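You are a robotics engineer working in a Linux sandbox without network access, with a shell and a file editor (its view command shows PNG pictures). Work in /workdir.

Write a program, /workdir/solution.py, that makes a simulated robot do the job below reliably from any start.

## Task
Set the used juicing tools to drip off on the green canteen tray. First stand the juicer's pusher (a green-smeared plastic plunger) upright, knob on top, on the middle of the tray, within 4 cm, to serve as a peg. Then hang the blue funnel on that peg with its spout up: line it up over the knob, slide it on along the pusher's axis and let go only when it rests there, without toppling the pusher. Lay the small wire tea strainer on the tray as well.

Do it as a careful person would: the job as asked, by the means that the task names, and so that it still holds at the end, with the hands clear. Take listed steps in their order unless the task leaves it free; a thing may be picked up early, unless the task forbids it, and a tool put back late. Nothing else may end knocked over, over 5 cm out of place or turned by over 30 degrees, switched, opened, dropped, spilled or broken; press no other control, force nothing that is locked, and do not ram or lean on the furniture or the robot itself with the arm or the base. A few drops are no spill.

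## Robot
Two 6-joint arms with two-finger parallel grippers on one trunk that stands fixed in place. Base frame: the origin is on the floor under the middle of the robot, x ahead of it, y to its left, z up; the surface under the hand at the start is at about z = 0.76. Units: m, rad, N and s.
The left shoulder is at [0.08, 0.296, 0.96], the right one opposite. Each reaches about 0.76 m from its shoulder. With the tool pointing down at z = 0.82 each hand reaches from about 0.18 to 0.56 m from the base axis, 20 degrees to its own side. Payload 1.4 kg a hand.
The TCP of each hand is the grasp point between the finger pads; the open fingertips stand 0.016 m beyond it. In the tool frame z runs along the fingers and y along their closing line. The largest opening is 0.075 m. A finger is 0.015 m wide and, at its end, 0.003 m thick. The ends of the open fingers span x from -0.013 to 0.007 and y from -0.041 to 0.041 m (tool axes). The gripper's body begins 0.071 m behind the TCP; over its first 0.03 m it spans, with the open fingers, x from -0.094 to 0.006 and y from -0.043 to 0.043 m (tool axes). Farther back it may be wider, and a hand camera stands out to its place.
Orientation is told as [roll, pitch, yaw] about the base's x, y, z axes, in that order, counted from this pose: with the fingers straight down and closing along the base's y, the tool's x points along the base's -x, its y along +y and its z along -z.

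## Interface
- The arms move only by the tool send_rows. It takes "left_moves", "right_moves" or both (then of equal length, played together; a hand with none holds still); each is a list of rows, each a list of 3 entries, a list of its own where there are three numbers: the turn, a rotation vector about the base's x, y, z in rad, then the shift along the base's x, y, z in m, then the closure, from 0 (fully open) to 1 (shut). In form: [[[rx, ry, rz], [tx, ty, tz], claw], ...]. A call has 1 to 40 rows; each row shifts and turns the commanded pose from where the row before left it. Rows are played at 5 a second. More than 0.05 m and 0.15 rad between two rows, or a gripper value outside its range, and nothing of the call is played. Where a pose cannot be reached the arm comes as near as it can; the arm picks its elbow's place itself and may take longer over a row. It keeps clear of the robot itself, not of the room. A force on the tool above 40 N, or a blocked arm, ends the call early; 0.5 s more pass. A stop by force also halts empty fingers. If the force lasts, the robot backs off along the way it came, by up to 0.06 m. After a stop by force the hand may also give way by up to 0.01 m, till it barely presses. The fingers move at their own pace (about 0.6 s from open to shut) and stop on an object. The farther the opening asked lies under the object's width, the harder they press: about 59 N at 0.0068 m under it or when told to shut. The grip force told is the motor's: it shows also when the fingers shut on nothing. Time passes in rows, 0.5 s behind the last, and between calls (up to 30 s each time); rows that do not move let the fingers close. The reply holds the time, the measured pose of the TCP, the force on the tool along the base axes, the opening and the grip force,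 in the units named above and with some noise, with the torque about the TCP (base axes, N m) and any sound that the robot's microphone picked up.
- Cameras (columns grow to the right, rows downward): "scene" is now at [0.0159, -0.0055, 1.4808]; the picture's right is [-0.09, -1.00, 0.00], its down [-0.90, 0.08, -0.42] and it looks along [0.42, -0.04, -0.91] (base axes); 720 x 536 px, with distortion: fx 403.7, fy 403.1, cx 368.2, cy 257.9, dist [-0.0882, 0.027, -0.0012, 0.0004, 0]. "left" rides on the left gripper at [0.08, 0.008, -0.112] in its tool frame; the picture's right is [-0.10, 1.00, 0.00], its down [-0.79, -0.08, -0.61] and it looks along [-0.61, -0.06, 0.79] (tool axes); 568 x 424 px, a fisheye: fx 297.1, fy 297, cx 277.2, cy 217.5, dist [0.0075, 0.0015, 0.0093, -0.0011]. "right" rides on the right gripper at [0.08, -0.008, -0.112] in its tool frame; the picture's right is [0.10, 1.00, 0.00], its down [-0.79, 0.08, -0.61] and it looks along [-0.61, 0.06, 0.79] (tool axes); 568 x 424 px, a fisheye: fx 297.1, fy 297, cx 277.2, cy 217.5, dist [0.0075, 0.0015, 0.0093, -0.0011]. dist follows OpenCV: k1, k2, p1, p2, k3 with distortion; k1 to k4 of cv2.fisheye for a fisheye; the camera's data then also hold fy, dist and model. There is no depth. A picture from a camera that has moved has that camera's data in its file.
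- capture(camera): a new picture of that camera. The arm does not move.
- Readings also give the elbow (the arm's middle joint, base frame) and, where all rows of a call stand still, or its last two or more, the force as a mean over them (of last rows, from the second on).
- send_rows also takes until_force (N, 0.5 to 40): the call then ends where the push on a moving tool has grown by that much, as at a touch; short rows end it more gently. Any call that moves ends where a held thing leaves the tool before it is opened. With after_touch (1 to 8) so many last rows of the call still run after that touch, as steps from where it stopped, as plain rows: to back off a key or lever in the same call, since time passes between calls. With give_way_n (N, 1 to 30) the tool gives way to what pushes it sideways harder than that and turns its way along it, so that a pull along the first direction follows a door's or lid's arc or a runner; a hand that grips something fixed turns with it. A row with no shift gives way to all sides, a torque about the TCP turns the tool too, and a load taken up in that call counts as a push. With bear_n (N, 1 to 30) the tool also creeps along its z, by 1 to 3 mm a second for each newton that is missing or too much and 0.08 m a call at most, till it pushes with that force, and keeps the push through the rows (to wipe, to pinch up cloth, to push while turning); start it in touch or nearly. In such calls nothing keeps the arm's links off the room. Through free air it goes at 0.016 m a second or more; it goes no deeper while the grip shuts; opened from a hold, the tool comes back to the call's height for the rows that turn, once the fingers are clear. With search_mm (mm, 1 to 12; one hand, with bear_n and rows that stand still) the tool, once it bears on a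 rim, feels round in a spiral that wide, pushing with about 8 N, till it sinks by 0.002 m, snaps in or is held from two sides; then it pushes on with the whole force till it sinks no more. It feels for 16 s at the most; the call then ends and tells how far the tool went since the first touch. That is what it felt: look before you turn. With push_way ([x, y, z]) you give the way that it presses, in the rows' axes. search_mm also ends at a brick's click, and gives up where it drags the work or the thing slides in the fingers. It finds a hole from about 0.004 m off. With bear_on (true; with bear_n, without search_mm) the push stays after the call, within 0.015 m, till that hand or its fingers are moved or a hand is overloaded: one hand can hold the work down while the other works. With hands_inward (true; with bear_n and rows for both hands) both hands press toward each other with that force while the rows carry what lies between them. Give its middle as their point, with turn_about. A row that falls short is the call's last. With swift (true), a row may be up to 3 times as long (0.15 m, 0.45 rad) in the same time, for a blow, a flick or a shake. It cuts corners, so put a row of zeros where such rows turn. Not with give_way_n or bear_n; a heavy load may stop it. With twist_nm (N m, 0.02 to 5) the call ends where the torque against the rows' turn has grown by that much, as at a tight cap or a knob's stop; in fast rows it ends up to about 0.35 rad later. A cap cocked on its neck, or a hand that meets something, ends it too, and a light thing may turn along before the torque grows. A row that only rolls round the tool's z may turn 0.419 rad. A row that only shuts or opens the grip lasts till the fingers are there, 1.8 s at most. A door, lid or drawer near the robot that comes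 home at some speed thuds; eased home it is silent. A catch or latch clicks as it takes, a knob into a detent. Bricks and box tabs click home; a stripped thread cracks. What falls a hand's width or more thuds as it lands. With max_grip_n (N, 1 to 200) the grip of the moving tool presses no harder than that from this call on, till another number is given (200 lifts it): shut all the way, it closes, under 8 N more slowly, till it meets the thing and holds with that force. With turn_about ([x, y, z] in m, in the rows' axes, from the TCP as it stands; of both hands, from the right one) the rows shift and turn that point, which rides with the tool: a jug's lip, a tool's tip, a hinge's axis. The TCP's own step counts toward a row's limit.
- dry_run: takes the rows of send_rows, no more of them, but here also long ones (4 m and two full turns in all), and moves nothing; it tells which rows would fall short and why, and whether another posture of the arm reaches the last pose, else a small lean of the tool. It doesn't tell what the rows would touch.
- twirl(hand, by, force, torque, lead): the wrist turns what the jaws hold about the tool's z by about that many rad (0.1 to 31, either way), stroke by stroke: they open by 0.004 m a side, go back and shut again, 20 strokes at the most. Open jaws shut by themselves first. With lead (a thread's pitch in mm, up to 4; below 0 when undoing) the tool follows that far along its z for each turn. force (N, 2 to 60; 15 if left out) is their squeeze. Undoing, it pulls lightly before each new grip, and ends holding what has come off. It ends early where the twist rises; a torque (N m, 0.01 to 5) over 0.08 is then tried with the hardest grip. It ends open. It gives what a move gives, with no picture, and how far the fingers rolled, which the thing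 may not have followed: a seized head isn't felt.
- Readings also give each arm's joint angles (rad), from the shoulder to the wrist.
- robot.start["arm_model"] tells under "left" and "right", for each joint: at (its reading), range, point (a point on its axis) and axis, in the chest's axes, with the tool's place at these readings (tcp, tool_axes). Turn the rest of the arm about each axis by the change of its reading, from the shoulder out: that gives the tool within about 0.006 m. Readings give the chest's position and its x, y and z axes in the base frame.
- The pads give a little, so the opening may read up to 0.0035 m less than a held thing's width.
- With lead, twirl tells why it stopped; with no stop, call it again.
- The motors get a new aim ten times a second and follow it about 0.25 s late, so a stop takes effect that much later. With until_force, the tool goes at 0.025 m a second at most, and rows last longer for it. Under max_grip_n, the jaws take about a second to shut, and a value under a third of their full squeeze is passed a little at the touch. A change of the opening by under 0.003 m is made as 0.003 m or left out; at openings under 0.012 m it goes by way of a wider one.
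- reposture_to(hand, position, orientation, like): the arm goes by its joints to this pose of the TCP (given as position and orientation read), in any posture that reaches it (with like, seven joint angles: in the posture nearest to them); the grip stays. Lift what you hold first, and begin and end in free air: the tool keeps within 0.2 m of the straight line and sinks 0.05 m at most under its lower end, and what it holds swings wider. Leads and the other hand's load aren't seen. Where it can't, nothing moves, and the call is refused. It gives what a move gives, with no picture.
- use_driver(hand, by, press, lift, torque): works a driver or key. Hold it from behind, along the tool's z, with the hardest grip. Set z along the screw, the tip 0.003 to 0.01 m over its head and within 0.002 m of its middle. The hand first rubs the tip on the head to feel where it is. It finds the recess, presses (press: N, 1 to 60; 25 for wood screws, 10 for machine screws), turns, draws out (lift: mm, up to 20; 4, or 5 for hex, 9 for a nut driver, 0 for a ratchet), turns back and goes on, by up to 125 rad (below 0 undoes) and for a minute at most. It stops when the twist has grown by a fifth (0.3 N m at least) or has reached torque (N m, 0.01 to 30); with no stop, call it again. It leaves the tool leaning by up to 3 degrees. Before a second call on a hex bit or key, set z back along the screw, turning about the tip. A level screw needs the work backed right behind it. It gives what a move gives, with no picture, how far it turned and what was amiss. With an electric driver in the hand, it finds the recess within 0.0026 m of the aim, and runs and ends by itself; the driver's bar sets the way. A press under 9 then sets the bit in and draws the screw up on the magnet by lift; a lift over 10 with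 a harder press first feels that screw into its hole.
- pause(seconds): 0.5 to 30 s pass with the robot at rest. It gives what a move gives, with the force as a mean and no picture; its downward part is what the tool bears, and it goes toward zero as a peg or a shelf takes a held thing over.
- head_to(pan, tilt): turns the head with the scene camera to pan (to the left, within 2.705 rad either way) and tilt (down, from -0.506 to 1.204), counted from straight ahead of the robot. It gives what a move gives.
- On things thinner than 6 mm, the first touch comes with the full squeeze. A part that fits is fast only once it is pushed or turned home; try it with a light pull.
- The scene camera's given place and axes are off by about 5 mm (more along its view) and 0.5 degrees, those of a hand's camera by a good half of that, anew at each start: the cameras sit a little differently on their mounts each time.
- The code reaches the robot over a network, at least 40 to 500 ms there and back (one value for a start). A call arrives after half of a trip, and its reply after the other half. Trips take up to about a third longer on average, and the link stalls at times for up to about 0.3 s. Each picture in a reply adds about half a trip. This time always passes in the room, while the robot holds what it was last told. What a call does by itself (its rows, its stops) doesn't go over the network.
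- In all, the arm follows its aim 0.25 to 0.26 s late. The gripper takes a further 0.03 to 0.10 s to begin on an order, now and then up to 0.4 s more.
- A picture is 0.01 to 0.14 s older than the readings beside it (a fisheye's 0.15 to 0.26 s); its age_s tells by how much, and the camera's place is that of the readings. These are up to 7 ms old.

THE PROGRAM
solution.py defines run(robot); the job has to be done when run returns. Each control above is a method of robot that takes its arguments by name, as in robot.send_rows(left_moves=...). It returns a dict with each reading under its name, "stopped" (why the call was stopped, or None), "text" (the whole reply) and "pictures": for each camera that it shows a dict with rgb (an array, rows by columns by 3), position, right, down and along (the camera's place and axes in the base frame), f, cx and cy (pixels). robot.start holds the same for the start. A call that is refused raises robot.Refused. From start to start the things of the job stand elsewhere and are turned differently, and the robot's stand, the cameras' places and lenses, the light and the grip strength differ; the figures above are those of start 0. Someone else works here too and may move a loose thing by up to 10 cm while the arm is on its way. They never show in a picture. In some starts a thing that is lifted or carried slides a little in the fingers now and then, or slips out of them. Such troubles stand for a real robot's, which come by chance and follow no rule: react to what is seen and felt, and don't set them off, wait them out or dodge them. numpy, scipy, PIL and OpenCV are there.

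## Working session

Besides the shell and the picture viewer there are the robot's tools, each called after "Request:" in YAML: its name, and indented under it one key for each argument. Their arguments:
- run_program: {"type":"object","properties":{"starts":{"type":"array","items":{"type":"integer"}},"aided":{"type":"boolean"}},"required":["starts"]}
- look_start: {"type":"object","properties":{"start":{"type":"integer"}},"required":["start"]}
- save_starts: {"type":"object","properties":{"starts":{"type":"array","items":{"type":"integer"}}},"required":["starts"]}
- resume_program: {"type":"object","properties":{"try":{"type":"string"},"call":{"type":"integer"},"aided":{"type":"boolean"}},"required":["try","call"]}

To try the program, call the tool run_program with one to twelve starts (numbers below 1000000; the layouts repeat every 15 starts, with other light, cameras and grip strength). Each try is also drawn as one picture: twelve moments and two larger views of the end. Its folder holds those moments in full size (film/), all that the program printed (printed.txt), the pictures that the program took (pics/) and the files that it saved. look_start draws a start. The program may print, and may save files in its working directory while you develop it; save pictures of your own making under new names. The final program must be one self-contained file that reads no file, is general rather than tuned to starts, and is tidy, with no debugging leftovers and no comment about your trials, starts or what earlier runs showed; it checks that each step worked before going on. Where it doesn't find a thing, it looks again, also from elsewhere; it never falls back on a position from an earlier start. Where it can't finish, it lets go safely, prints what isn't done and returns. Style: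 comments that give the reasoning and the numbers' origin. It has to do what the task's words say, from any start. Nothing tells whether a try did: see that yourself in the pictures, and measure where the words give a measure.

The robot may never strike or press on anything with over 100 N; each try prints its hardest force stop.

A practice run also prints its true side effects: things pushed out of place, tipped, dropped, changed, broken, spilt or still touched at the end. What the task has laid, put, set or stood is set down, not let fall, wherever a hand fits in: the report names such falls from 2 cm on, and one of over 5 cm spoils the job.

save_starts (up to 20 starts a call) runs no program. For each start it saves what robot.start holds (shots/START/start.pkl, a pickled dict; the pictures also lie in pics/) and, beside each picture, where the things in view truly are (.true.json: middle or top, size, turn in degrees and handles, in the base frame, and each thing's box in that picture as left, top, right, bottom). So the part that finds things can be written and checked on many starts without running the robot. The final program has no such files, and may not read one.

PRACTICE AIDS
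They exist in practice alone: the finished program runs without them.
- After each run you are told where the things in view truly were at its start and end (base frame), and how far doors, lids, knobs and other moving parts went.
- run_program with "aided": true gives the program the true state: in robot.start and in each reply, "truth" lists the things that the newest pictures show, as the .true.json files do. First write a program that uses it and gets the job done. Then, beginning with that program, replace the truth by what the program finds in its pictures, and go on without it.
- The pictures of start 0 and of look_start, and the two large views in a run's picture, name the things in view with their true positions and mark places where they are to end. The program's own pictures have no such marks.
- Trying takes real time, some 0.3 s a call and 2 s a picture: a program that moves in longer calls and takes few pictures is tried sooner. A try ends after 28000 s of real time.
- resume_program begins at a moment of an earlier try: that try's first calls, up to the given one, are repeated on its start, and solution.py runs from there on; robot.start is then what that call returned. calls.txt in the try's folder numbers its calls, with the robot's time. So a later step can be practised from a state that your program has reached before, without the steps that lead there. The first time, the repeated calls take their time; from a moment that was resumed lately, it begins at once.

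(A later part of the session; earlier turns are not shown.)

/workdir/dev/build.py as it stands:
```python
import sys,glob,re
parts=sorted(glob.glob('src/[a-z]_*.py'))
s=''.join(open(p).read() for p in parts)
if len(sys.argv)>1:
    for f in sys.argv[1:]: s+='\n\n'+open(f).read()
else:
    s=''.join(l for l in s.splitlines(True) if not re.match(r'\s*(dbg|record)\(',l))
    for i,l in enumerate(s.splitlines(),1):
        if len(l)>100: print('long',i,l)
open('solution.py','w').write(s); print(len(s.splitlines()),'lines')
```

Request:
run_program:
  starts: [75,76,77,78,79,80,81,82,83,84,85,86]

```text
start 75: the program ran to its end; ended at 299 s after 206 calls; force stops 0; side effects: none; picture: runs/013_start75/film.png
truly, at the start (base frame, m): juicer pusher middle [0.542, 0.148, 0.833], turned -156.0 degrees; serving tray top [0.39, -0.14, 0.764], turned -90.0 degrees; funnel middle [0.37, 0.17, 0.822], turned -90.0 degrees; tea strainer middle [0.243, 0.203, 0.784], turned 95.0 degrees; right juicer latch middle [0.439, 0.283, 0.89], turned to 0.0 degrees (shut 0.0, open 28.0); juicer strainer middle [0.49, 0.361, 0.889], turned -90.0 degrees; juicer lid middle [0.462, 0.367, 0.947], turned -90.0 degrees; juicer middle [0.484, 0.367, 0.835], turned -90.0 degrees; juicer cord middle [0.632, 0.269, 0.775]; canteen tray middle [0.39, -0.14, 0.771], turned -90.0 degrees; pulp lump middle [0.358, 0.351, 0.795], turned 160.0 degrees; pulp box middle [0.356, 0.367, 0.805], turned -90.0 degrees; cup sealer middle [0.352, -0.507, 0.97], turned -90.0 degrees; plastic cup middle [0.643, 0.367, 0.823], turned 90.0 degrees; sealer drawer middle [0.316, -0.512, 0.822], slid to 0.0 (shut 0.0, open 0.125); plastic cup middle [0.635, 0.014, 0.884], turned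 75.0 degrees
truly, at the end (base frame, m): juicer pusher middle [0.394, -0.147, 0.837], turned -156.0 degrees; serving tray top [0.39, -0.14, 0.764], turned -90.0 degrees; funnel middle [0.395, -0.156, 0.915], turned -78.0 degrees; tea strainer middle [0.392, -0.021, 0.788], turned 15.0 degrees; juicer lid middle [0.462, 0.367, 0.947], turned -90.0 degrees; right juicer latch middle [0.439, 0.283, 0.89], turned to 0.0 degrees (shut 0.0, open 28.0); left juicer latch middle [0.439, 0.451, 0.89], turned to 0.0 degrees (shut 0.0, open 28.0); pulp lump middle [0.358, 0.35, 0.795], turned 161.0 degrees; juicer strainer middle [0.49, 0.361, 0.889], turned -90.0 degrees; pulp box middle [0.357, 0.367, 0.805], turned -90.0 degrees; pulp lump middle [0.355, 0.371, 0.791], turned 98.0 degrees; film roll middle [0.356, -0.512, 1.152], turned to -0.0 degrees (shut 0.0, open 360.0); sealer plate middle [0.341, -0.512, 0.944], slid to -0.0 (shut 0.0, open 0.026); cup sealer middle [0.352, -0.507, 0.97], turned -90.0 degrees; yellow power lead middle [0.395, 0.63, 1.003]; pulp lump middle [0.358, 0.379, 0.78], turned -88.0 degrees
truly, parts that move: right juicer latch turns from 0 (shut) to 28 (open) degrees: 0 at the start, 0 to 0 on the way, 0 at the end; sealer drawer slides from 0 (shut) to 125 (open) mm: 0 at the start, 0 to 0 on the way, 0 at the end; sealer power switch turns from -10 (shut) to 10 (open) degrees: -10 at the start, -10 to -10 on the way, -10 at the end; film roll turns from 0 (shut) to 360 (open) degrees: -0 at the start, -0 to -0 on the way, -0 at the end; left juicer latch turns from 0 (shut) to 28 (open) degrees: 0 at the start, 0 to 0 on the way, 0 at the end; sealer plate slides from 0 (shut) to 26 (open) mm: -0 at the start, -0 to -0 on the way,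 -0 at the end; tool drawer slides from 0 (shut) to 340 (open) mm: 0 at the start, 0 to 0 on the way, 0 at the end; golden syrup bottle flip lid turns from 0 (shut) to 150 (open) degrees: -0 at the start, -0 to -0 on the way, -0 at the end
Could not stand the pusher on the middle of the tray yet: something holds the left hand back
Could not stand the pusher on the middle of the tray yet: something holds the left hand back
Done: all three tools are on the tray.

start 76: the program ran to its end; ended at 330 s after 191 calls; force stops 0; side effects: none; picture: runs/013_start76/film.png
truly, at the start (base frame, m): juicer pusher middle [0.694, 0.216, 0.833], turned 151.0 degrees; serving tray top [0.44, -0.09, 0.764], turned -90.0 degrees; funnel middle [0.413, 0.222, 0.822], turned -90.0 degrees; tea strainer middle [0.299, 0.314, 0.784], turned -84.0 degrees; pulp lump middle [0.408, 0.401, 0.795], turned 160.0 degrees; pulp lump middle [0.409, 0.4, 0.779], turned -39.0 degrees; pulp lump middle [0.405, 0.421, 0.792], turned 99.0 degrees; pulp box middle [0.406, 0.417, 0.805], turned -90.0 degrees; right juicer latch middle [0.489, 0.333, 0.89], turned to 0.0 degrees (shut 0.0, open 28.0); canteen tray middle [0.44, -0.09, 0.771], turned -90.0 degrees; pulp lump middle [0.408, 0.429, 0.78], turned -89.0 degrees; pulp lump middle [0.437, 0.429, 0.797], turned -149.0 degrees; pulp lump middle [0.437, 0.433, 0.782], turned 10.0 degrees; juicer lid middle [0.512, 0.417, 0.947], turned -90.0 degrees; sealer drawer middle [0.366, -0.462, 0.822], slid to 0.0 (shut 0.0, open 0.125); cup sealer middle [0.402, -0.457, 0.97], turned -90.0 degrees
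truly, at the end (base frame, m): juicer pusher middle [0.442, -0.092, 0.837], turned 151.0 degrees; serving tray top [0.44, -0.09, 0.764], turned -90.0 degrees; funnel middle [0.431, -0.094, 0.914], turned -161.0 degrees; tea strainer middle [0.408, 0.035, 0.788], turned -150.0 degrees; film roll middle [0.406, -0.462, 1.152], turned to -0.0 degrees (shut 0.0, open 360.0); sealer plate middle [0.391, -0.462, 0.944], slid to -0.0 (shut 0.0, open 0.026); cup sealer middle [0.402, -0.457, 0.97], turned -90.0 degrees; juicer lid middle [0.512, 0.417, 0.947], turned -90.0 degrees; right juicer latch middle [0.489, 0.333, 0.89], turned to 0.0 degrees (shut 0.0, open 28.0); pulp lump middle [0.408, 0.401, 0.795], turned 160.0 degrees; sealer power switch middle [0.336, -0.547, 1.006], turned to -10.0 degrees (shut -10.0, open 10.0); pulp lump middle [0.405, 0.421, 0.792], turned 99.0 degrees; pulp box middle [0.406, 0.417, 0.805], turned -90.0 degrees; pulp lump middle [0.409, 0.4, 0.779], turned -38.0 degrees; left juicer latch middle [0.489, 0.501, 0.89], turned to 0.0 degrees (shut 0.0, open 28.0); pulp lump middle [0.408, 0.429, 0.78], turned -89.0 degrees
truly, parts that move: right juicer latch turns from 0 (shut) to 28 (open) degrees: 0 at the start, 0 to 0 on the way, 0 at the end; sealer drawer slides from 0 (shut) to 125 (open) mm: 0 at the start, 0 to 0 on the way, 0 at the end; left juicer latch turns from 0 (shut) to 28 (open) degrees: 0 at the start, 0 to 0 on the way, 0 at the end; film roll turns from 0 (shut) to 360 (open) degrees: -0 at the start, -0 to -0 on the way, -0 at the end; sealer power switch turns from -10 (shut) to 10 (open) degrees: -10 at the start, -10 to -10 on the way, -10 at the end; sealer plate slides from 0 (shut) to 26 (open) mm: -0 at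 the start, -0 to -0 on the way, -0 at the end; tool drawer slides from 0 (shut) to 340 (open) mm: 0 at the start, 0 to 0 on the way, 0 at the end; golden syrup bottle flip lid turns from 0 (shut) to 150 (open) degrees: -0 at the start, -0 to -0 on the way, -0 at the end
Could not lay the strainer on the tray yet: the strainer is not where it was
Done: all three tools are on the tray.

start 77: the program ran to its end; ended at 278 s after 171 calls; force stops 0; side effects: none; picture: runs/013_start77/film.png
truly, at the start (base frame, m): juicer pusher middle [0.652, 0.178, 0.833], turned 76.0 degrees; serving tray top [0.49, -0.14, 0.764], turned -90.0 degrees; funnel middle [0.491, 0.176, 0.822], turned -33.0 degrees; tea strainer middle [0.338, 0.186, 0.784], turned 98.0 degrees; pulp lump middle [0.458, 0.351, 0.795], turned 160.0 degrees; pulp lump middle [0.455, 0.371, 0.792], turned 99.0 degrees; pulp lump middle [0.459, 0.35, 0.779], turned -39.0 degrees; pulp box middle [0.456, 0.367, 0.805], turned -90.0 degrees; pulp lump middle [0.488, 0.349, 0.789], turned -108.0 degrees; pulp lump middle [0.487, 0.379, 0.797], turned -149.0 degrees; sealer drawer middle [0.416, -0.512, 0.822], slid to 0.0 (shut 0.0, open 0.125); sealer plate middle [0.441, -0.512, 0.944], slid to -0.0 (shut 0.0, open 0.026); canteen tray middle [0.49, -0.14, 0.771], turned -90.0 degrees; cup sealer middle [0.452, -0.507, 0.97], turned -90.0 degrees; right juicer latch middle [0.539, 0.283, 0.89], turned to 0.0 degrees (shut 0.0, open 28.0); juicer lid middle [0.562, 0.367, 0.947], turned -90.0 degrees
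truly, at the end (base frame, m): juicer pusher middle [0.49, -0.143, 0.837], turned 15.0 degrees; serving tray top [0.49, -0.14, 0.764], turned -90.0 degrees; funnel middle [0.497, -0.149, 0.914], turned -33.0 degrees; tea strainer middle [0.459, 0.005, 0.788], turned -166.0 degrees; juicer lid middle [0.562, 0.367, 0.947], turned -90.0 degrees; pulp lump middle [0.458, 0.351, 0.795], turned 160.0 degrees; pulp lump middle [0.455, 0.371, 0.792], turned 99.0 degrees; film roll middle [0.456, -0.512, 1.152], turned to -0.0 degrees (shut 0.0, open 360.0); right juicer latch middle [0.539, 0.283, 0.89], turned to 0.0 degrees (shut 0.0, open 28.0); pulp box middle [0.456, 0.367, 0.805], turned -90.0 degrees; sealer plate middle [0.441, -0.512, 0.944], slid to -0.0 (shut 0.0, open 0.026); cup sealer middle [0.452, -0.507, 0.97], turned -90.0 degrees; pulp lump middle [0.459, 0.35, 0.779], turned -39.0 degrees; pulp lump middle [0.458, 0.379, 0.78], turned -89.0 degrees; left juicer latch middle [0.539, 0.451, 0.89], turned to 0.0 degrees (shut 0.0, open 28.0); pulp lump middle [0.487, 0.379, 0.797], turned -149.0 degrees
truly, parts that move: sealer drawer slides from 0 (shut) to 125 (open) mm: 0 at the start, 0 to 0 on the way, 0 at the end; sealer plate slides from 0 (shut) to 26 (open) mm: -0 at the start, -0 to -0 on the way, -0 at the end; right juicer latch turns from 0 (shut) to 28 (open) degrees: 0 at the start, 0 to 0 on the way, 0 at the end; film roll turns from 0 (shut) to 360 (open) degrees: -0 at the start, -0 to -0 on the way, -0 at the end; left juicer latch turns from 0 (shut) to 28 (open) degrees: 0 at the start, 0 to 0 on the way, 0 at the end; sealer power switch turns from -10 (shut) to 10 (open) degrees: -10 at the start, -10 to -10 on the way, -10 at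 the end; tool drawer slides from 0 (shut) to 340 (open) mm: 0 at the start, 0 to 0 on the way, 0 at the end
Done: all three tools are on the tray.

start 78: the program ran to its end; ended at 305 s after 211 calls; force stops 0; side effects: none; picture: runs/013_start78/film.png
truly, at the start (base frame, m): juicer pusher middle [0.704, 0.177, 0.833], turned -106.0 degrees; serving tray top [0.49, -0.14, 0.764], turned -90.0 degrees; funnel middle [0.484, 0.17, 0.822], turned 175.0 degrees; tea strainer middle [0.33, 0.194, 0.784], turned -94.0 degrees; pulp lump middle [0.458, 0.351, 0.795], turned 160.0 degrees; pulp lump middle [0.455, 0.371, 0.792], turned 99.0 degrees; pulp lump middle [0.459, 0.35, 0.779], turned -39.0 degrees; pulp box middle [0.456, 0.367, 0.805], turned -90.0 degrees; pulp lump middle [0.488, 0.349, 0.789], turned -108.0 degrees; canteen tray middle [0.49, -0.14, 0.771], turned -90.0 degrees; sealer drawer middle [0.416, -0.512, 0.822], slid to 0.0 (shut 0.0, open 0.125); cup sealer middle [0.452, -0.507, 0.97], turned -90.0 degrees; right juicer latch middle [0.539, 0.283, 0.89], turned to 0.0 degrees (shut 0.0, open 28.0); juicer lid middle [0.562, 0.367, 0.947], turned -90.0 degrees; left juicer latch middle [0.539, 0.451, 0.89], turned to 0.0 degrees (shut 0.0, open 28.0); juicer middle [0.584, 0.367, 0.835], turned -90.0 degrees
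truly, at the end (base frame, m): juicer pusher middle [0.492, -0.145, 0.837], turned -136.0 degrees; serving tray top [0.49, -0.14, 0.764], turned -90.0 degrees; funnel middle [0.482, -0.145, 0.913], turned 178.0 degrees; tea strainer middle [0.464, -0.002, 0.788], turned -1.0 degrees; juicer lid middle [0.562, 0.367, 0.947], turned -90.0 degrees; pulp lump middle [0.458, 0.351, 0.795], turned 160.0 degrees; pulp lump middle [0.455, 0.371, 0.792], turned 99.0 degrees; right juicer latch middle [0.539, 0.283, 0.89], turned to 0.0 degrees (shut 0.0, open 28.0); pulp box middle [0.456, 0.367, 0.805], turned -90.0 degrees; left juicer latch middle [0.539, 0.451, 0.89], turned to 0.0 degrees (shut 0.0, open 28.0); pulp lump middle [0.458, 0.379, 0.78], turned -89.0 degrees; film roll middle [0.456, -0.512, 1.152], turned to -0.0 degrees (shut 0.0, open 360.0); sealer plate middle [0.441, -0.512, 0.944], slid to -0.0 (shut 0.0, open 0.026); cup sealer middle [0.452, -0.507, 0.97], turned -90.0 degrees; pulp lump middle [0.486, 0.352, 0.778], turned 62.0 degrees; pulp lump middle [0.487, 0.383, 0.782], turned 10.0 degrees
truly, parts that move: sealer drawer slides from 0 (shut) to 125 (open) mm: 0 at the start, 0 to 0 on the way, 0 at the end; right juicer latch turns from 0 (shut) to 28 (open) degrees: 0 at the start, 0 to 0 on the way, 0 at the end; left juicer latch turns from 0 (shut) to 28 (open) degrees: 0 at the start, 0 to 0 on the way, 0 at the end; film roll turns from 0 (shut) to 360 (open) degrees: -0 at the start, -0 to -0 on the way, -0 at the end; sealer power switch turns from -10 (shut) to 10 (open) degrees: -10 at the start, -10 to -10 on the way, -10 at the end; sealer plate slides from 0 (shut) to 26 (open) mm: -0 at the start, -0 to -0 on the way, -0 at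 the end; tool drawer slides from 0 (shut) to 340 (open) mm: 0 at the start, 0 to 0 on the way, 0 at the end
Could not lay the strainer on the tray yet: the left arm was stopped: stopped in row 4 (left hand): the held thing left the tool; the commanded pose is now the measured one
Done: all three tools are on the tray.

start 79: the program ran to its end; ended at 283 s after 194 calls; force stops 0; side effects: none; picture: runs/013_start79/film.png
truly, at the start (base frame, m): juicer pusher middle [0.627, 0.179, 0.833], turned -175.0 degrees; serving tray top [0.44, -0.14, 0.764], turned -90.0 degrees; funnel middle [0.411, 0.183, 0.822], turned -95.0 degrees; tea strainer middle [0.275, 0.307, 0.784], turned 92.0 degrees; pulp lump middle [0.405, 0.371, 0.792], turned 99.0 degrees; pulp box middle [0.406, 0.367, 0.805], turned -90.0 degrees; right juicer latch middle [0.489, 0.283, 0.89], turned to 0.0 degrees (shut 0.0, open 28.0); pulp lump middle [0.408, 0.379, 0.78], turned -89.0 degrees; canteen tray middle [0.44, -0.14, 0.771], turned -90.0 degrees; sealer plate middle [0.391, -0.512, 0.944], slid to -0.0 (shut 0.0, open 0.026); sealer drawer middle [0.366, -0.512, 0.822], slid to 0.0 (shut 0.0, open 0.125); cup sealer middle [0.402, -0.507, 0.97], turned -90.0 degrees; juicer lid middle [0.512, 0.367, 0.947], turned -90.0 degrees; juicer middle [0.534, 0.367, 0.835], turned -90.0 degrees; tool drawer middle [0.438, 0.2, 0.647], slid to 0.0 (shut 0.0, open 0.34); plastic cup middle [0.541, 0.504, 0.823], turned 110.0 degrees
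truly, at the end (base frame, m): juicer pusher middle [0.443, -0.149, 0.837], turned 135.0 degrees; serving tray top [0.44, -0.14, 0.764], turned -90.0 degrees; funnel middle [0.433, -0.15, 0.914], turned -165.0 degrees; tea strainer middle [0.405, -0.015, 0.788], turned -151.0 degrees; juicer lid middle [0.512, 0.367, 0.947], turned -90.0 degrees; right juicer latch middle [0.489, 0.283, 0.89], turned to 0.0 degrees (shut 0.0, open 28.0); pulp lump middle [0.408, 0.351, 0.795], turned 160.0 degrees; pulp lump middle [0.405, 0.371, 0.792], turned 99.0 degrees; pulp box middle [0.406, 0.367, 0.805], turned -90.0 degrees; left juicer latch middle [0.489, 0.451, 0.89], turned to 0.0 degrees (shut 0.0, open 28.0); pulp lump middle [0.409, 0.35, 0.779], turned -39.0 degrees; film roll middle [0.406, -0.512, 1.152], turned to -0.0 degrees (shut 0.0, open 360.0); pulp lump middle [0.408, 0.379, 0.78], turned -89.0 degrees; sealer plate middle [0.391, -0.512, 0.944], slid to -0.0 (shut 0.0, open 0.026); cup sealer middle [0.402, -0.507, 0.97], turned -90.0 degrees; pulp lump middle [0.437, 0.383, 0.782], turned 10.0 degrees
truly, parts that move: right juicer latch turns from 0 (shut) to 28 (open) degrees: 0 at the start, 0 to 0 on the way, 0 at the end; sealer plate slides from 0 (shut) to 26 (open) mm: -0 at the start, -0 to -0 on the way, -0 at the end; sealer drawer slides from 0 (shut) to 125 (open) mm: 0 at the start, 0 to 0 on the way, 0 at the end; tool drawer slides from 0 (shut) to 340 (open) mm: 0 at the start, 0 to 0 on the way, 0 at the end; left juicer latch turns from 0 (shut) to 28 (open) degrees: 0 at the start, 0 to 0 on the way, 0 at the end; sealer power switch turns from -10 (shut) to 10 (open) degrees: -10 at the start, -10 to -10 on the way, -10 at the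 end; film roll turns from 0 (shut) to 360 (open) degrees: -0 at the start, -0 to -0 on the way, -0 at the end; golden syrup bottle flip lid turns from 0 (shut) to 150 (open) degrees: -0 at the start, -0 to -0 on the way, -0 at the end
Done: all three tools are on the tray.

start 80: the program ran to its end; ended at 260 s after 186 calls; force stops 0; side effects: none; picture: runs/013_start80/film.png
truly, at the start (base frame, m): juicer pusher middle [0.67, 0.2, 0.833], turned 9.0 degrees; serving tray top [0.44, -0.09, 0.764], turned -90.0 degrees; funnel middle [0.426, 0.241, 0.822], turned 177.0 degrees; tea strainer middle [0.3, 0.26, 0.784], turned -90.0 degrees; pulp lump middle [0.405, 0.421, 0.792], turned 99.0 degrees; canteen tray middle [0.44, -0.09, 0.771], turned -90.0 degrees; pulp box middle [0.406, 0.417, 0.805], turned -90.0 degrees; right juicer latch middle [0.489, 0.333, 0.89], turned to 0.0 degrees (shut 0.0, open 28.0); pulp lump middle [0.408, 0.429, 0.78], turned -89.0 degrees; juicer lid middle [0.512, 0.417, 0.947], turned -90.0 degrees; sealer drawer middle [0.366, -0.462, 0.822], slid to 0.0 (shut 0.0, open 0.125); cup sealer middle [0.402, -0.457, 0.97], turned -90.0 degrees; juicer middle [0.534, 0.417, 0.835], turned -90.0 degrees; juicer strainer middle [0.54, 0.411, 0.889], turned -90.0 degrees; tool drawer middle [0.438, 0.25, 0.647], slid to 0.0 (shut 0.0, open 0.34); plastic cup middle [0.541, 0.554, 0.823], turned 110.0 degrees
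truly, at the end (base frame, m): juicer pusher middle [0.442, -0.096, 0.837], turned -1.0 degrees; serving tray top [0.44, -0.09, 0.764], turned -90.0 degrees; funnel middle [0.443, -0.085, 0.914], turned 77.0 degrees; tea strainer middle [0.412, 0.047, 0.788], turned -1.0 degrees; film roll middle [0.406, -0.462, 1.152], turned to -0.0 degrees (shut 0.0, open 360.0); juicer lid middle [0.512, 0.417, 0.947], turned -90.0 degrees; sealer plate middle [0.391, -0.462, 0.944], slid to -0.0 (shut 0.0, open 0.026); right juicer latch middle [0.489, 0.333, 0.89], turned to 0.0 degrees (shut 0.0, open 28.0); cup sealer middle [0.402, -0.457, 0.97], turned -90.0 degrees; pulp lump middle [0.408, 0.401, 0.795], turned 160.0 degrees; pulp lump middle [0.405, 0.421, 0.792], turned 99.0 degrees; pulp box middle [0.406, 0.417, 0.805], turned -90.0 degrees; pulp lump middle [0.409, 0.4, 0.779], turned -39.0 degrees; left juicer latch middle [0.489, 0.501, 0.89], turned to 0.0 degrees (shut 0.0, open 28.0); sealer power switch middle [0.336, -0.547, 1.006], turned to -10.0 degrees (shut -10.0, open 10.0); pulp lump middle [0.408, 0.429, 0.78], turned -89.0 degrees
truly, parts that move: right juicer latch turns from 0 (shut) to 28 (open) degrees: 0 at the start, 0 to 0 on the way, 0 at the end; sealer drawer slides from 0 (shut) to 125 (open) mm: 0 at the start, 0 to 0 on the way, 0 at the end; tool drawer slides from 0 (shut) to 340 (open) mm: 0 at the start, 0 to 0 on the way, 0 at the end; film roll turns from 0 (shut) to 360 (open) degrees: -0 at the start, -0 to -0 on the way, -0 at the end; left juicer latch turns from 0 (shut) to 28 (open) degrees: 0 at the start, 0 to 0 on the way, 0 at the end; sealer power switch turns from -10 (shut) to 10 (open) degrees: -10 at the start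, -10 to -10 on the way, -10 at the end; sealer plate slides from 0 (shut) to 26 (open) mm: -0 at the start, -0 to -0 on the way, -0 at the end; golden syrup bottle flip lid turns from 0 (shut) to 150 (open) degrees: -0 at the start, -0 to -0 on the way, -0 at the end
Done: all three tools are on the tray.

start 81: the program ran to its end; ended at 219 s after 156 calls; force stops 0; side effects: none; picture: runs/013_start81/film.png
truly, at the start (base frame, m): juicer pusher middle [0.736, 0.2, 0.833], turned 17.0 degrees; serving tray top [0.49, -0.09, 0.764], turned -90.0 degrees; funnel middle [0.508, 0.229, 0.822], turned -32.0 degrees; tea strainer middle [0.329, 0.365, 0.784], turned -93.0 degrees; canteen tray middle [0.49, -0.09, 0.771], turned -90.0 degrees; pulp lump middle [0.455, 0.421, 0.792], turned 99.0 degrees; pulp box middle [0.456, 0.417, 0.805], turned -90.0 degrees; pulp lump middle [0.458, 0.429, 0.78], turned -89.0 degrees; right juicer latch middle [0.539, 0.333, 0.89], turned to 0.0 degrees (shut 0.0, open 28.0); sealer drawer middle [0.416, -0.462, 0.822], slid to 0.0 (shut 0.0, open 0.125); sealer plate middle [0.441, -0.462, 0.944], slid to -0.0 (shut 0.0, open 0.026); cup sealer middle [0.452, -0.457, 0.97], turned -90.0 degrees; juicer lid middle [0.562, 0.417, 0.947], turned -90.0 degrees; juicer middle [0.584, 0.417, 0.835], turned -90.0 degrees; tool drawer middle [0.488, 0.25, 0.647], slid to 0.0 (shut 0.0, open 0.34); juicer strainer middle [0.59, 0.411, 0.889], turned -90.0 degrees
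truly, at the end (base frame, m): juicer pusher middle [0.492, -0.093, 0.837], turned 17.0 degrees; serving tray top [0.49, -0.09, 0.764], turned -90.0 degrees; funnel middle [0.493, -0.102, 0.914], turned -80.0 degrees; tea strainer middle [0.45, 0.024, 0.788], turned 30.0 degrees; film roll middle [0.456, -0.462, 1.152], turned to -0.0 degrees (shut 0.0, open 360.0); sealer plate middle [0.441, -0.462, 0.944], slid to -0.0 (shut 0.0, open 0.026); cup sealer middle [0.452, -0.457, 0.97], turned -90.0 degrees; right juicer latch middle [0.539, 0.333, 0.89], turned to 0.0 degrees (shut 0.0, open 28.0); juicer lid middle [0.562, 0.417, 0.947], turned -90.0 degrees; pulp lump middle [0.458, 0.401, 0.795], turned 160.0 degrees; pulp lump middle [0.455, 0.421, 0.792], turned 99.0 degrees; sealer power switch middle [0.386, -0.547, 1.006], turned to -10.0 degrees (shut -10.0, open 10.0); pulp box middle [0.456, 0.417, 0.805], turned -90.0 degrees; pulp lump middle [0.459, 0.4, 0.779], turned -39.0 degrees; pulp lump middle [0.458, 0.429, 0.78], turned -89.0 degrees; left juicer latch middle [0.539, 0.501, 0.89], turned to 0.0 degrees (shut 0.0, open 28.0)
truly, parts that move: right juicer latch turns from 0 (shut) to 28 (open) degrees: 0 at the start, 0 to 0 on the way, 0 at the end; sealer drawer slides from 0 (shut) to 125 (open) mm: 0 at the start, 0 to 0 on the way, 0 at the end; sealer plate slides from 0 (shut) to 26 (open) mm: -0 at the start, -0 to -0 on the way, -0 at the end; tool drawer slides from 0 (shut) to 340 (open) mm: 0 at the start, 0 to 0 on the way, 0 at the end; film roll turns from 0 (shut) to 360 (open) degrees: -0 at the start, -0 to -0 on the way, -0 at the end; left juicer latch turns from 0 (shut) to 28 (open) degrees: 0 at the start, 0 to 0 on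 the way, 0 at the end; sealer power switch turns from -10 (shut) to 10 (open) degrees: -10 at the start, -10 to -10 on the way, -10 at the end; golden syrup bottle flip lid turns from 0 (shut) to 150 (open) degrees: -0 at the start, -0 to -0 on the way, -0 at the end
Done: all three tools are on the tray.

start 82: the program ran to its end; ended at 241 s after 168 calls; force stops 0; side effects: none; picture: runs/013_start82/film.png
truly, at the start (base frame, m): juicer pusher middle [0.517, 0.143, 0.833], turned -174.0 degrees; serving tray top [0.39, -0.19, 0.764], turned -90.0 degrees; funnel middle [0.362, 0.147, 0.822], turned 86.0 degrees; tea strainer middle [0.25, 0.16, 0.784], turned -90.0 degrees; canteen tray middle [0.39, -0.19, 0.771], turned -90.0 degrees; yellow power lead middle [0.395, 0.58, 1.003]; left juicer latch middle [0.439, 0.401, 0.89], turned to 0.0 degrees (shut 0.0, open 28.0); cup sealer middle [0.352, -0.557, 0.97], turned -90.0 degrees; juicer lid middle [0.462, 0.317, 0.947], turned -90.0 degrees; sealer drawer middle [0.316, -0.562, 0.822], slid to 0.0 (shut 0.0, open 0.125); pulp lump middle [0.355, 0.321, 0.792], turned 99.0 degrees; pulp box middle [0.356, 0.317, 0.805], turned -90.0 degrees; pulp lump middle [0.358, 0.329, 0.78], turned -89.0 degrees; pulp lump middle [0.358, 0.301, 0.795], turned 160.0 degrees; juicer strainer middle [0.49, 0.311, 0.889], turned -90.0 degrees; plastic cup middle [0.491, 0.454, 0.823], turned 110.0 degrees
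truly, at the end (base frame, m): juicer pusher middle [0.394, -0.194, 0.837], turned 105.0 degrees; serving tray top [0.39, -0.19, 0.764], turned -90.0 degrees; funnel middle [0.397, -0.186, 0.914], turned 66.0 degrees; tea strainer middle [0.364, -0.068, 0.788], turned 15.0 degrees; juicer lid middle [0.462, 0.317, 0.947], turned -90.0 degrees; left juicer latch middle [0.439, 0.401, 0.89], turned to 0.0 degrees (shut 0.0, open 28.0); yellow power lead middle [0.395, 0.58, 1.003]; right juicer latch middle [0.439, 0.233, 0.89], turned to 0.0 degrees (shut 0.0, open 28.0); juicer strainer middle [0.49, 0.311, 0.889], turned -90.0 degrees; pulp box middle [0.356, 0.317, 0.805], turned -90.0 degrees; pulp lump middle [0.355, 0.321, 0.792], turned 99.0 degrees; pulp lump middle [0.358, 0.301, 0.795], turned 160.0 degrees; pulp lump middle [0.358, 0.329, 0.78], turned -89.0 degrees; juicer middle [0.484, 0.317, 0.835], turned -90.0 degrees; canteen tray middle [0.39, -0.19, 0.771], turned -90.0 degrees; film roll middle [0.356, -0.562, 1.152], turned to -0.0 degrees (shut 0.0, open 360.0)
truly, parts that move: left juicer latch turns from 0 (shut) to 28 (open) degrees: 0 at the start, 0 to 0 on the way, 0 at the end; sealer drawer slides from 0 (shut) to 125 (open) mm: 0 at the start, 0 to 0 on the way, 0 at the end; right juicer latch turns from 0 (shut) to 28 (open) degrees: 0 at the start, 0 to 0 on the way, 0 at the end; film roll turns from 0 (shut) to 360 (open) degrees: -0 at the start, -0 to -0 on the way, -0 at the end; sealer plate slides from 0 (shut) to 26 (open) mm: -0 at the start, -0 to -0 on the way, -0 at the end; golden syrup bottle flip lid turns from 0 (shut) to 150 (open) degrees: -0 at the start, -0 to -0 on the way, -0 at the end; tool drawer slides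 from 0 (shut) to 340 (open) mm: 0 at the start, 0 to 0 on the way, 0 at the end
Done: all three tools are on the tray.

start 83: the program ran to its end; ended at 215 s after 159 calls; force stops 0; side effects: none; picture: runs/013_start83/film.png
truly, at the start (base frame, m): juicer pusher middle [0.568, 0.108, 0.833], turned 56.0 degrees; serving tray top [0.39, -0.19, 0.764], turned -90.0 degrees; funnel middle [0.374, 0.157, 0.822], turned 3.0 degrees; tea strainer middle [0.25, 0.16, 0.784], turned -90.0 degrees; canteen tray middle [0.39, -0.19, 0.771], turned -90.0 degrees; yellow power lead middle [0.395, 0.58, 1.003]; left juicer latch middle [0.439, 0.401, 0.89], turned to 0.0 degrees (shut 0.0, open 28.0); juicer lid middle [0.462, 0.317, 0.947], turned -90.0 degrees; cup sealer middle [0.352, -0.557, 0.97], turned -90.0 degrees; sealer drawer middle [0.316, -0.562, 0.822], slid to 0.0 (shut 0.0, open 0.125); pulp lump middle [0.355, 0.321, 0.792], turned 99.0 degrees; pulp box middle [0.356, 0.317, 0.805], turned -90.0 degrees; pulp lump middle [0.358, 0.329, 0.78], turned -89.0 degrees; pulp lump middle [0.358, 0.301, 0.795], turned 160.0 degrees; juicer strainer middle [0.49, 0.311, 0.889], turned -90.0 degrees; plastic cup middle [0.491, 0.454, 0.823], turned 110.0 degrees
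truly, at the end (base frame, m): juicer pusher middle [0.394, -0.195, 0.837], turned 5.0 degrees; serving tray top [0.39, -0.19, 0.764], turned -90.0 degrees; funnel middle [0.403, -0.199, 0.914], turned -18.0 degrees; tea strainer middle [0.363, -0.053, 0.788], turned -1.0 degrees; juicer lid middle [0.462, 0.317, 0.947], turned -90.0 degrees; left juicer latch middle [0.439, 0.401, 0.89], turned to 0.0 degrees (shut 0.0, open 28.0); right juicer latch middle [0.439, 0.233, 0.89], turned to 0.0 degrees (shut 0.0, open 28.0); pulp lump middle [0.358, 0.301, 0.795], turned 160.0 degrees; pulp lump middle [0.355, 0.321, 0.792], turned 99.0 degrees; pulp box middle [0.356, 0.317, 0.805], turned -90.0 degrees; pulp lump middle [0.358, 0.329, 0.78], turned -89.0 degrees; pulp lump middle [0.359, 0.3, 0.779], turned -39.0 degrees; juicer strainer middle [0.49, 0.311, 0.889], turned -90.0 degrees; yellow power lead middle [0.395, 0.58, 1.003]; pulp lump middle [0.387, 0.333, 0.782], turned 10.0 degrees; juicer middle [0.484, 0.317, 0.835], turned -90.0 degrees
truly, parts that move: left juicer latch turns from 0 (shut) to 28 (open) degrees: 0 at the start, 0 to 0 on the way, 0 at the end; sealer drawer slides from 0 (shut) to 125 (open) mm: 0 at the start, 0 to 0 on the way, 0 at the end; right juicer latch turns from 0 (shut) to 28 (open) degrees: 0 at the start, 0 to 0 on the way, 0 at the end; film roll turns from 0 (shut) to 360 (open) degrees: -0 at the start, -0 to -0 on the way, -0 at the end; sealer plate slides from 0 (shut) to 26 (open) mm: -0 at the start, -0 to -0 on the way, -0 at the end; golden syrup bottle flip lid turns from 0 (shut) to 150 (open) degrees: -0 at the start, -0 to -0 on the way, -0 at the end; tool drawer slides from 0 (shut) to 340 (open) mm: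 0 at the start, 0 to 0 on the way, 0 at the end
Done: all three tools are on the tray.

start 84: the program ran to its end; ended at 262 s after 159 calls; force stops 0; side effects: none; picture: runs/013_start84/film.png
truly, at the start (base frame, m): juicer pusher middle [0.561, 0.099, 0.833], turned -76.0 degrees; serving tray top [0.39, -0.19, 0.764], turned -90.0 degrees; funnel middle [0.387, 0.123, 0.822], turned -107.0 degrees; tea strainer middle [0.26, 0.167, 0.784], turned 90.0 degrees; canteen tray middle [0.39, -0.19, 0.771], turned -90.0 degrees; yellow power lead middle [0.395, 0.58, 1.003]; left juicer latch middle [0.439, 0.401, 0.89], turned to 0.0 degrees (shut 0.0, open 28.0); cup sealer middle [0.352, -0.557, 0.97], turned -90.0 degrees; sealer drawer middle [0.316, -0.562, 0.822], slid to 0.0 (shut 0.0, open 0.125); juicer lid middle [0.462, 0.317, 0.947], turned -90.0 degrees; pulp lump middle [0.355, 0.321, 0.792], turned 99.0 degrees; pulp box middle [0.356, 0.317, 0.805], turned -90.0 degrees; pulp lump middle [0.358, 0.329, 0.78], turned -89.0 degrees; pulp lump middle [0.358, 0.301, 0.795], turned 160.0 degrees; juicer strainer middle [0.49, 0.311, 0.889], turned -90.0 degrees; plastic cup middle [0.491, 0.454, 0.823], turned 110.0 degrees
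truly, at the end (base frame, m): juicer pusher middle [0.393, -0.195, 0.837], turned -146.0 degrees; serving tray top [0.39, -0.19, 0.764], turned -90.0 degrees; funnel middle [0.389, -0.205, 0.914], turned -108.0 degrees; tea strainer middle [0.353, -0.061, 0.788], turned -150.0 degrees; juicer lid middle [0.462, 0.317, 0.947], turned -90.0 degrees; left juicer latch middle [0.439, 0.401, 0.89], turned to 0.0 degrees (shut 0.0, open 28.0); yellow power lead middle [0.395, 0.58, 1.003]; right juicer latch middle [0.439, 0.233, 0.89], turned to 0.0 degrees (shut 0.0, open 28.0); pulp box middle [0.356, 0.317, 0.805], turned -90.0 degrees; pulp lump middle [0.355, 0.321, 0.792], turned 99.0 degrees; pulp lump middle [0.358, 0.301, 0.795], turned 160.0 degrees; juicer strainer middle [0.49, 0.311, 0.889], turned -90.0 degrees; pulp lump middle [0.358, 0.329, 0.78], turned -89.0 degrees; canteen tray middle [0.39, -0.19, 0.771], turned -90.0 degrees; juicer middle [0.484, 0.317, 0.835], turned -90.0 degrees; film roll middle [0.356, -0.562, 1.152], turned to -0.0 degrees (shut 0.0, open 360.0)
truly, parts that move: left juicer latch turns from 0 (shut) to 28 (open) degrees: 0 at the start, 0 to 0 on the way, 0 at the end; sealer drawer slides from 0 (shut) to 125 (open) mm: 0 at the start, 0 to 0 on the way, 0 at the end; right juicer latch turns from 0 (shut) to 28 (open) degrees: 0 at the start, 0 to 0 on the way, 0 at the end; film roll turns from 0 (shut) to 360 (open) degrees: -0 at the start, -0 to -0 on the way, -0 at the end; sealer plate slides from 0 (shut) to 26 (open) mm: -0 at the start, -0 to -0 on the way, -0 at the end; golden syrup bottle flip lid turns from 0 (shut) to 150 (open) degrees: -0 at the start, -0 to -0 on the way, -0 at the end; tool drawer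 slides from 0 (shut) to 340 (open) mm: 0 at the start, 0 to 0 on the way, 0 at the end
Done: all three tools are on the tray.

start 85: the program ran to its end; ended at 306 s after 176 calls; force stops 0; side effects: none; picture: runs/013_start85/film.png
truly, at the start (base frame, m): juicer pusher middle [0.676, 0.242, 0.833], turned -171.0 degrees; serving tray top [0.414, -0.087, 0.764], turned 91.0 degrees; funnel middle [0.42, 0.22, 0.822], turned -90.0 degrees; tea strainer middle [0.289, 0.249, 0.784], turned -91.0 degrees; pulp lump middle [0.405, 0.421, 0.792], turned 99.0 degrees; canteen tray middle [0.414, -0.087, 0.771], turned 91.0 degrees; pulp box middle [0.406, 0.417, 0.805], turned -90.0 degrees; right juicer latch middle [0.489, 0.333, 0.89], turned to 0.0 degrees (shut 0.0, open 28.0); pulp lump middle [0.408, 0.429, 0.78], turned -89.0 degrees; juicer lid middle [0.512, 0.417, 0.947], turned -90.0 degrees; sealer drawer middle [0.366, -0.462, 0.822], slid to 0.0 (shut 0.0, open 0.125); cup sealer middle [0.402, -0.457, 0.97], turned -90.0 degrees; juicer middle [0.534, 0.417, 0.835], turned -90.0 degrees; juicer strainer middle [0.54, 0.411, 0.889], turned -90.0 degrees; tool drawer middle [0.438, 0.25, 0.647], slid to 0.0 (shut 0.0, open 0.34); plastic cup middle [0.541, 0.554, 0.823], turned 110.0 degrees
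truly, at the end (base frame, m): juicer pusher middle [0.42, -0.095, 0.837], turned 159.0 degrees; serving tray top [0.414, -0.087, 0.764], turned 91.0 degrees; funnel middle [0.409, -0.093, 0.913], turned 173.0 degrees; tea strainer middle [0.377, 0.042, 0.788], turned -149.0 degrees; film roll middle [0.406, -0.462, 1.152], turned to -0.0 degrees (shut 0.0, open 360.0); sealer plate middle [0.391, -0.462, 0.944], slid to -0.0 (shut 0.0, open 0.026); cup sealer middle [0.402, -0.457, 0.97], turned -90.0 degrees; juicer lid middle [0.512, 0.417, 0.947], turned -90.0 degrees; right juicer latch middle [0.489, 0.333, 0.89], turned to 0.0 degrees (shut 0.0, open 28.0); pulp lump middle [0.408, 0.401, 0.795], turned 160.0 degrees; sealer power switch middle [0.336, -0.547, 1.006], turned to -10.0 degrees (shut -10.0, open 10.0); pulp lump middle [0.405, 0.421, 0.792], turned 99.0 degrees; pulp box middle [0.406, 0.417, 0.805], turned -90.0 degrees; left juicer latch middle [0.489, 0.501, 0.89], turned to 0.0 degrees (shut 0.0, open 28.0); pulp lump middle [0.409, 0.4, 0.779], turned -39.0 degrees; pulp lump middle [0.408, 0.429, 0.78], turned -89.0 degrees
truly, parts that move: right juicer latch turns from 0 (shut) to 28 (open) degrees: 0 at the start, 0 to 0 on the way, 0 at the end; sealer drawer slides from 0 (shut) to 125 (open) mm: 0 at the start, 0 to 0 on the way, 0 at the end; tool drawer slides from 0 (shut) to 340 (open) mm: 0 at the start, 0 to 0 on the way, 0 at the end; film roll turns from 0 (shut) to 360 (open) degrees: -0 at the start, -0 to -0 on the way, -0 at the end; left juicer latch turns from 0 (shut) to 28 (open) degrees: 0 at the start, 0 to 0 on the way, 0 at the end; sealer power switch turns from -10 (shut) to 10 (open) degrees: -10 at the start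, -10 to -10 on the way, -10 at the end; sealer plate slides from 0 (shut) to 26 (open) mm: -0 at the start, -0 to -0 on the way, -0 at the end; golden syrup bottle flip lid turns from 0 (shut) to 150 (open) degrees: -0 at the start, -0 to -0 on the way, -0 at the end
Done: all three tools are on the tray.

start 86: the program ran to its end; ended at 242 s after 177 calls; force stops 0; side effects: none; picture: runs/013_start86/film.png
truly, at the start (base frame, m): juicer pusher middle [0.651, 0.155, 0.833], turned 98.0 degrees; serving tray top [0.44, -0.14, 0.764], turned -90.0 degrees; funnel middle [0.463, 0.191, 0.822], turned 12.0 degrees; tea strainer middle [0.3, 0.21, 0.784], turned -90.0 degrees; pulp lump middle [0.405, 0.371, 0.792], turned 99.0 degrees; pulp box middle [0.406, 0.367, 0.805], turned -90.0 degrees; right juicer latch middle [0.489, 0.283, 0.89], turned to 0.0 degrees (shut 0.0, open 28.0); pulp lump middle [0.408, 0.379, 0.78], turned -89.0 degrees; canteen tray middle [0.44, -0.14, 0.771], turned -90.0 degrees; sealer drawer middle [0.366, -0.512, 0.822], slid to 0.0 (shut 0.0, open 0.125); cup sealer middle [0.402, -0.507, 0.97], turned -90.0 degrees; juicer lid middle [0.512, 0.367, 0.947], turned -90.0 degrees; juicer middle [0.534, 0.367, 0.835], turned -90.0 degrees; juicer strainer middle [0.54, 0.361, 0.889], turned -90.0 degrees; tool drawer middle [0.438, 0.2, 0.647], slid to 0.0 (shut 0.0, open 0.34); film roll middle [0.406, -0.512, 1.152], turned to -0.0 degrees (shut 0.0, open 360.0)
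truly, at the end (base frame, m): juicer pusher middle [0.442, -0.144, 0.837], turned 48.0 degrees; serving tray top [0.44, -0.14, 0.764], turned -90.0 degrees; funnel middle [0.441, -0.154, 0.914], turned -87.0 degrees; tea strainer middle [0.415, -0.004, 0.788], turned -1.0 degrees; juicer lid middle [0.512, 0.367, 0.947], turned -90.0 degrees; right juicer latch middle [0.489, 0.283, 0.89], turned to 0.0 degrees (shut 0.0, open 28.0); pulp lump middle [0.408, 0.351, 0.795], turned 160.0 degrees; pulp lump middle [0.405, 0.371, 0.792], turned 99.0 degrees; pulp box middle [0.406, 0.367, 0.805], turned -90.0 degrees; left juicer latch middle [0.489, 0.451, 0.89], turned to 0.0 degrees (shut 0.0, open 28.0); film roll middle [0.406, -0.512, 1.152], turned to -0.0 degrees (shut 0.0, open 360.0); pulp lump middle [0.409, 0.35, 0.779], turned -39.0 degrees; sealer plate middle [0.391, -0.512, 0.944], slid to -0.0 (shut 0.0, open 0.026); pulp lump middle [0.408, 0.379, 0.78], turned -89.0 degrees; cup sealer middle [0.402, -0.507, 0.97], turned -90.0 degrees; pulp lump middle [0.436, 0.352, 0.778], turned 62.0 degrees
truly, parts that move: right juicer latch turns from 0 (shut) to 28 (open) degrees: 0 at the start, 0 to 0 on the way, 0 at the end; sealer drawer slides from 0 (shut) to 125 (open) mm: 0 at the start, 0 to 0 on the way, 0 at the end; tool drawer slides from 0 (shut) to 340 (open) mm: 0 at the start, 0 to 0 on the way, 0 at the end; film roll turns from 0 (shut) to 360 (open) degrees: -0 at the start, -0 to -0 on the way, -0 at the end; left juicer latch turns from 0 (shut) to 28 (open) degrees: 0 at the start, 0 to 0 on the way, 0 at the end; sealer power switch turns from -10 (shut) to 10 (open) degrees: -10 at the start, -10 to -10 on the way, -10 at the end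; sealer plate slides from 0 (shut) to 26 (open) mm: -0 at the start, -0 to -0 on the way, -0 at the end; golden syrup bottle flip lid turns from 0 (shut) to 150 (open) degrees: -0 at the start, -0 to -0 on the way, -0 at the end
Done: all three tools are on the tray.
```

View /workdir/runs/013_start75/film.png

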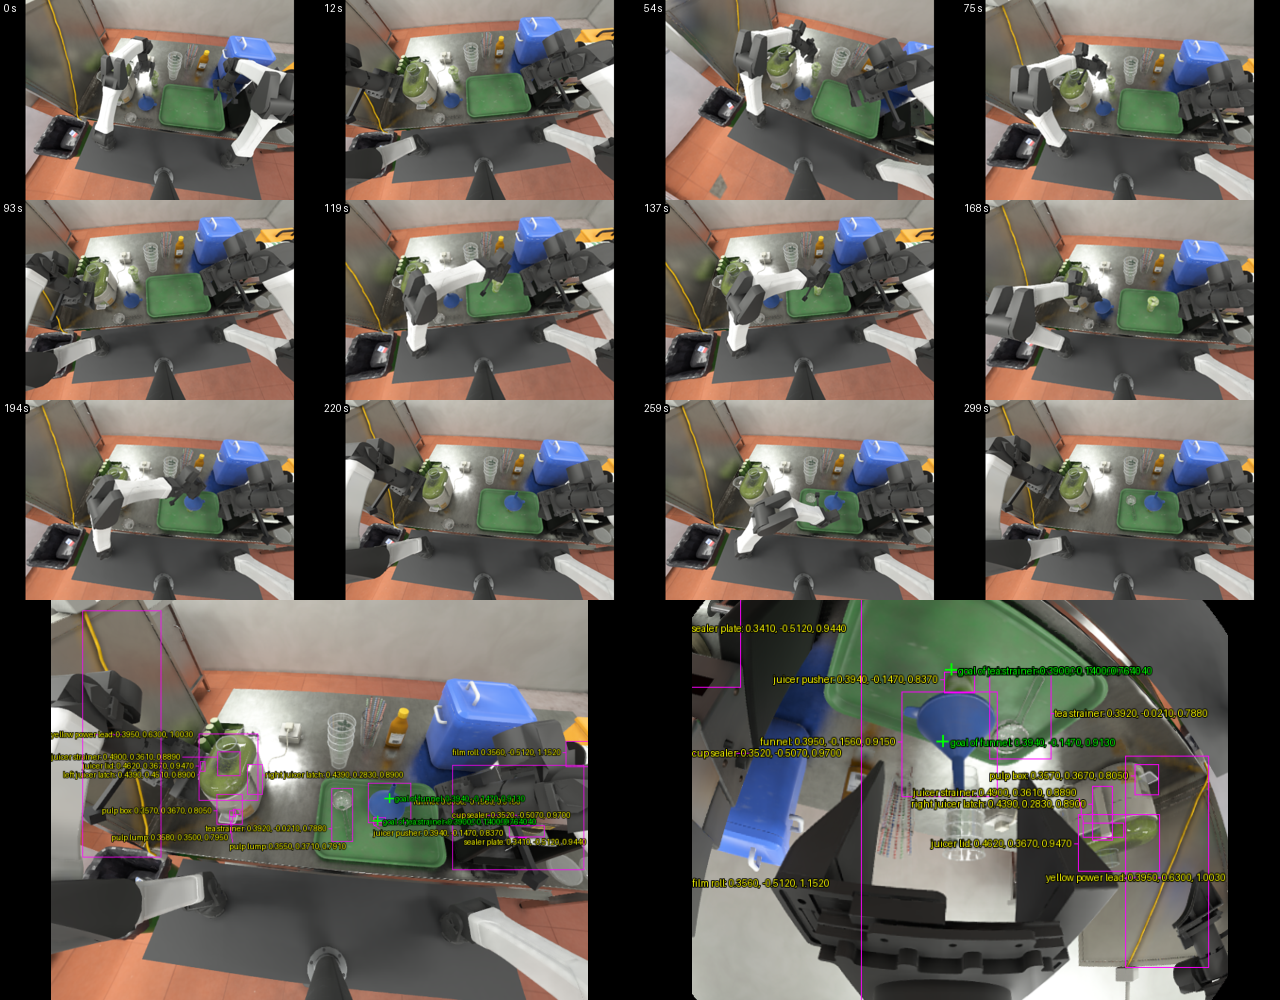

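```bash
cd /workdir; cp solution.py /tmp/solution_013.py; ls runs/013_start75 runs/013_start75/film; head -60 runs/013_start75/calls.txt | cut -c1-200
```

```text
runs/013_start75:
calls.txt
film
film.png
pics
printed.txt
solution.py

runs/013_start75/film:
00_0s.png
01_12s.png
02_54s.png
03_75s.png
04_93s.png
05_119s.png
06_137s.png
07_168s.png
08_194s.png
09_220s.png
10_259s.png
11_299s.png
1 5.0 s send_rows
2 5.1 s capture
3 9.1 s send_rows
4 9.2 s capture
5 10.5 s head_to
6 10.6 s capture
7 10.8 s capture
8 11.0 s capture
9 12.3 s head_to
10 12.4 s capture
11 12.6 s capture
12 12.8 s capture
13 27.5 s head_to
14 29.7 s send_rows
15 30.9 s send_rows
16 33.1 s send_rows
17 34.3 s send_rows
18 34.4 s capture
19 34.6 s capture
20 34.8 s capture
21 49.1 s send_rows
22 50.5 s send_rows
23 50.6 s capture
24 52.5 s send_rows
25 54.1 s send_rows
26 55.9 s send_rows
27 57.1 s send_rows
28 59.3 s send_rows
29 60.6 s head_to
30 64.2 s send_rows
31 65.7 s send_rows
32 67.7 s send_rows
33 68.9 s send_rows
34 69.0 s capture
35 69.2 s capture
36 69.4 s capture
37 74.6 s send_rows
38 76.0 s send_rows
39 76.1 s capture
40 78.2 s send_rows
41 79.6 s send_rows
42 81.0 s send_rows
43 82.8 s send_rows
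44 84.0 s send_rows
45 86.3 s send_rows
46 87.5 s head_to
47 91.1 s send_rows
48 92.5 s send_rows
49 92.6 s capture
50 92.8 s capture
51 93.0 s capture
52 98.2 s send_rows
53 99.7 s send_rows
54 99.7 s capture
55 101.6 s send_rows
56 101.7 s capture
57 103.6 s send_rows
58 103.7 s capture
59 105.4 s send_rows
60 106.6 s send_rows
```

```bash
cd /workdir; python3 dev/build.py dev/logfoot.py; ls runs/013_start75/pics | head -20
```

```text
1546 lines
000_left.json
000_left.png
000_right.json
000_right.png
000_scene.json
000_scene.png
002_left.json
002_left.png
005_right.json
005_right.png
008_scene.json
008_scene.png
009_left.json
009_left.png
010_right.json
010_right.png
012_scene.json
012_scene.png
013_left.json
013_left.png
```

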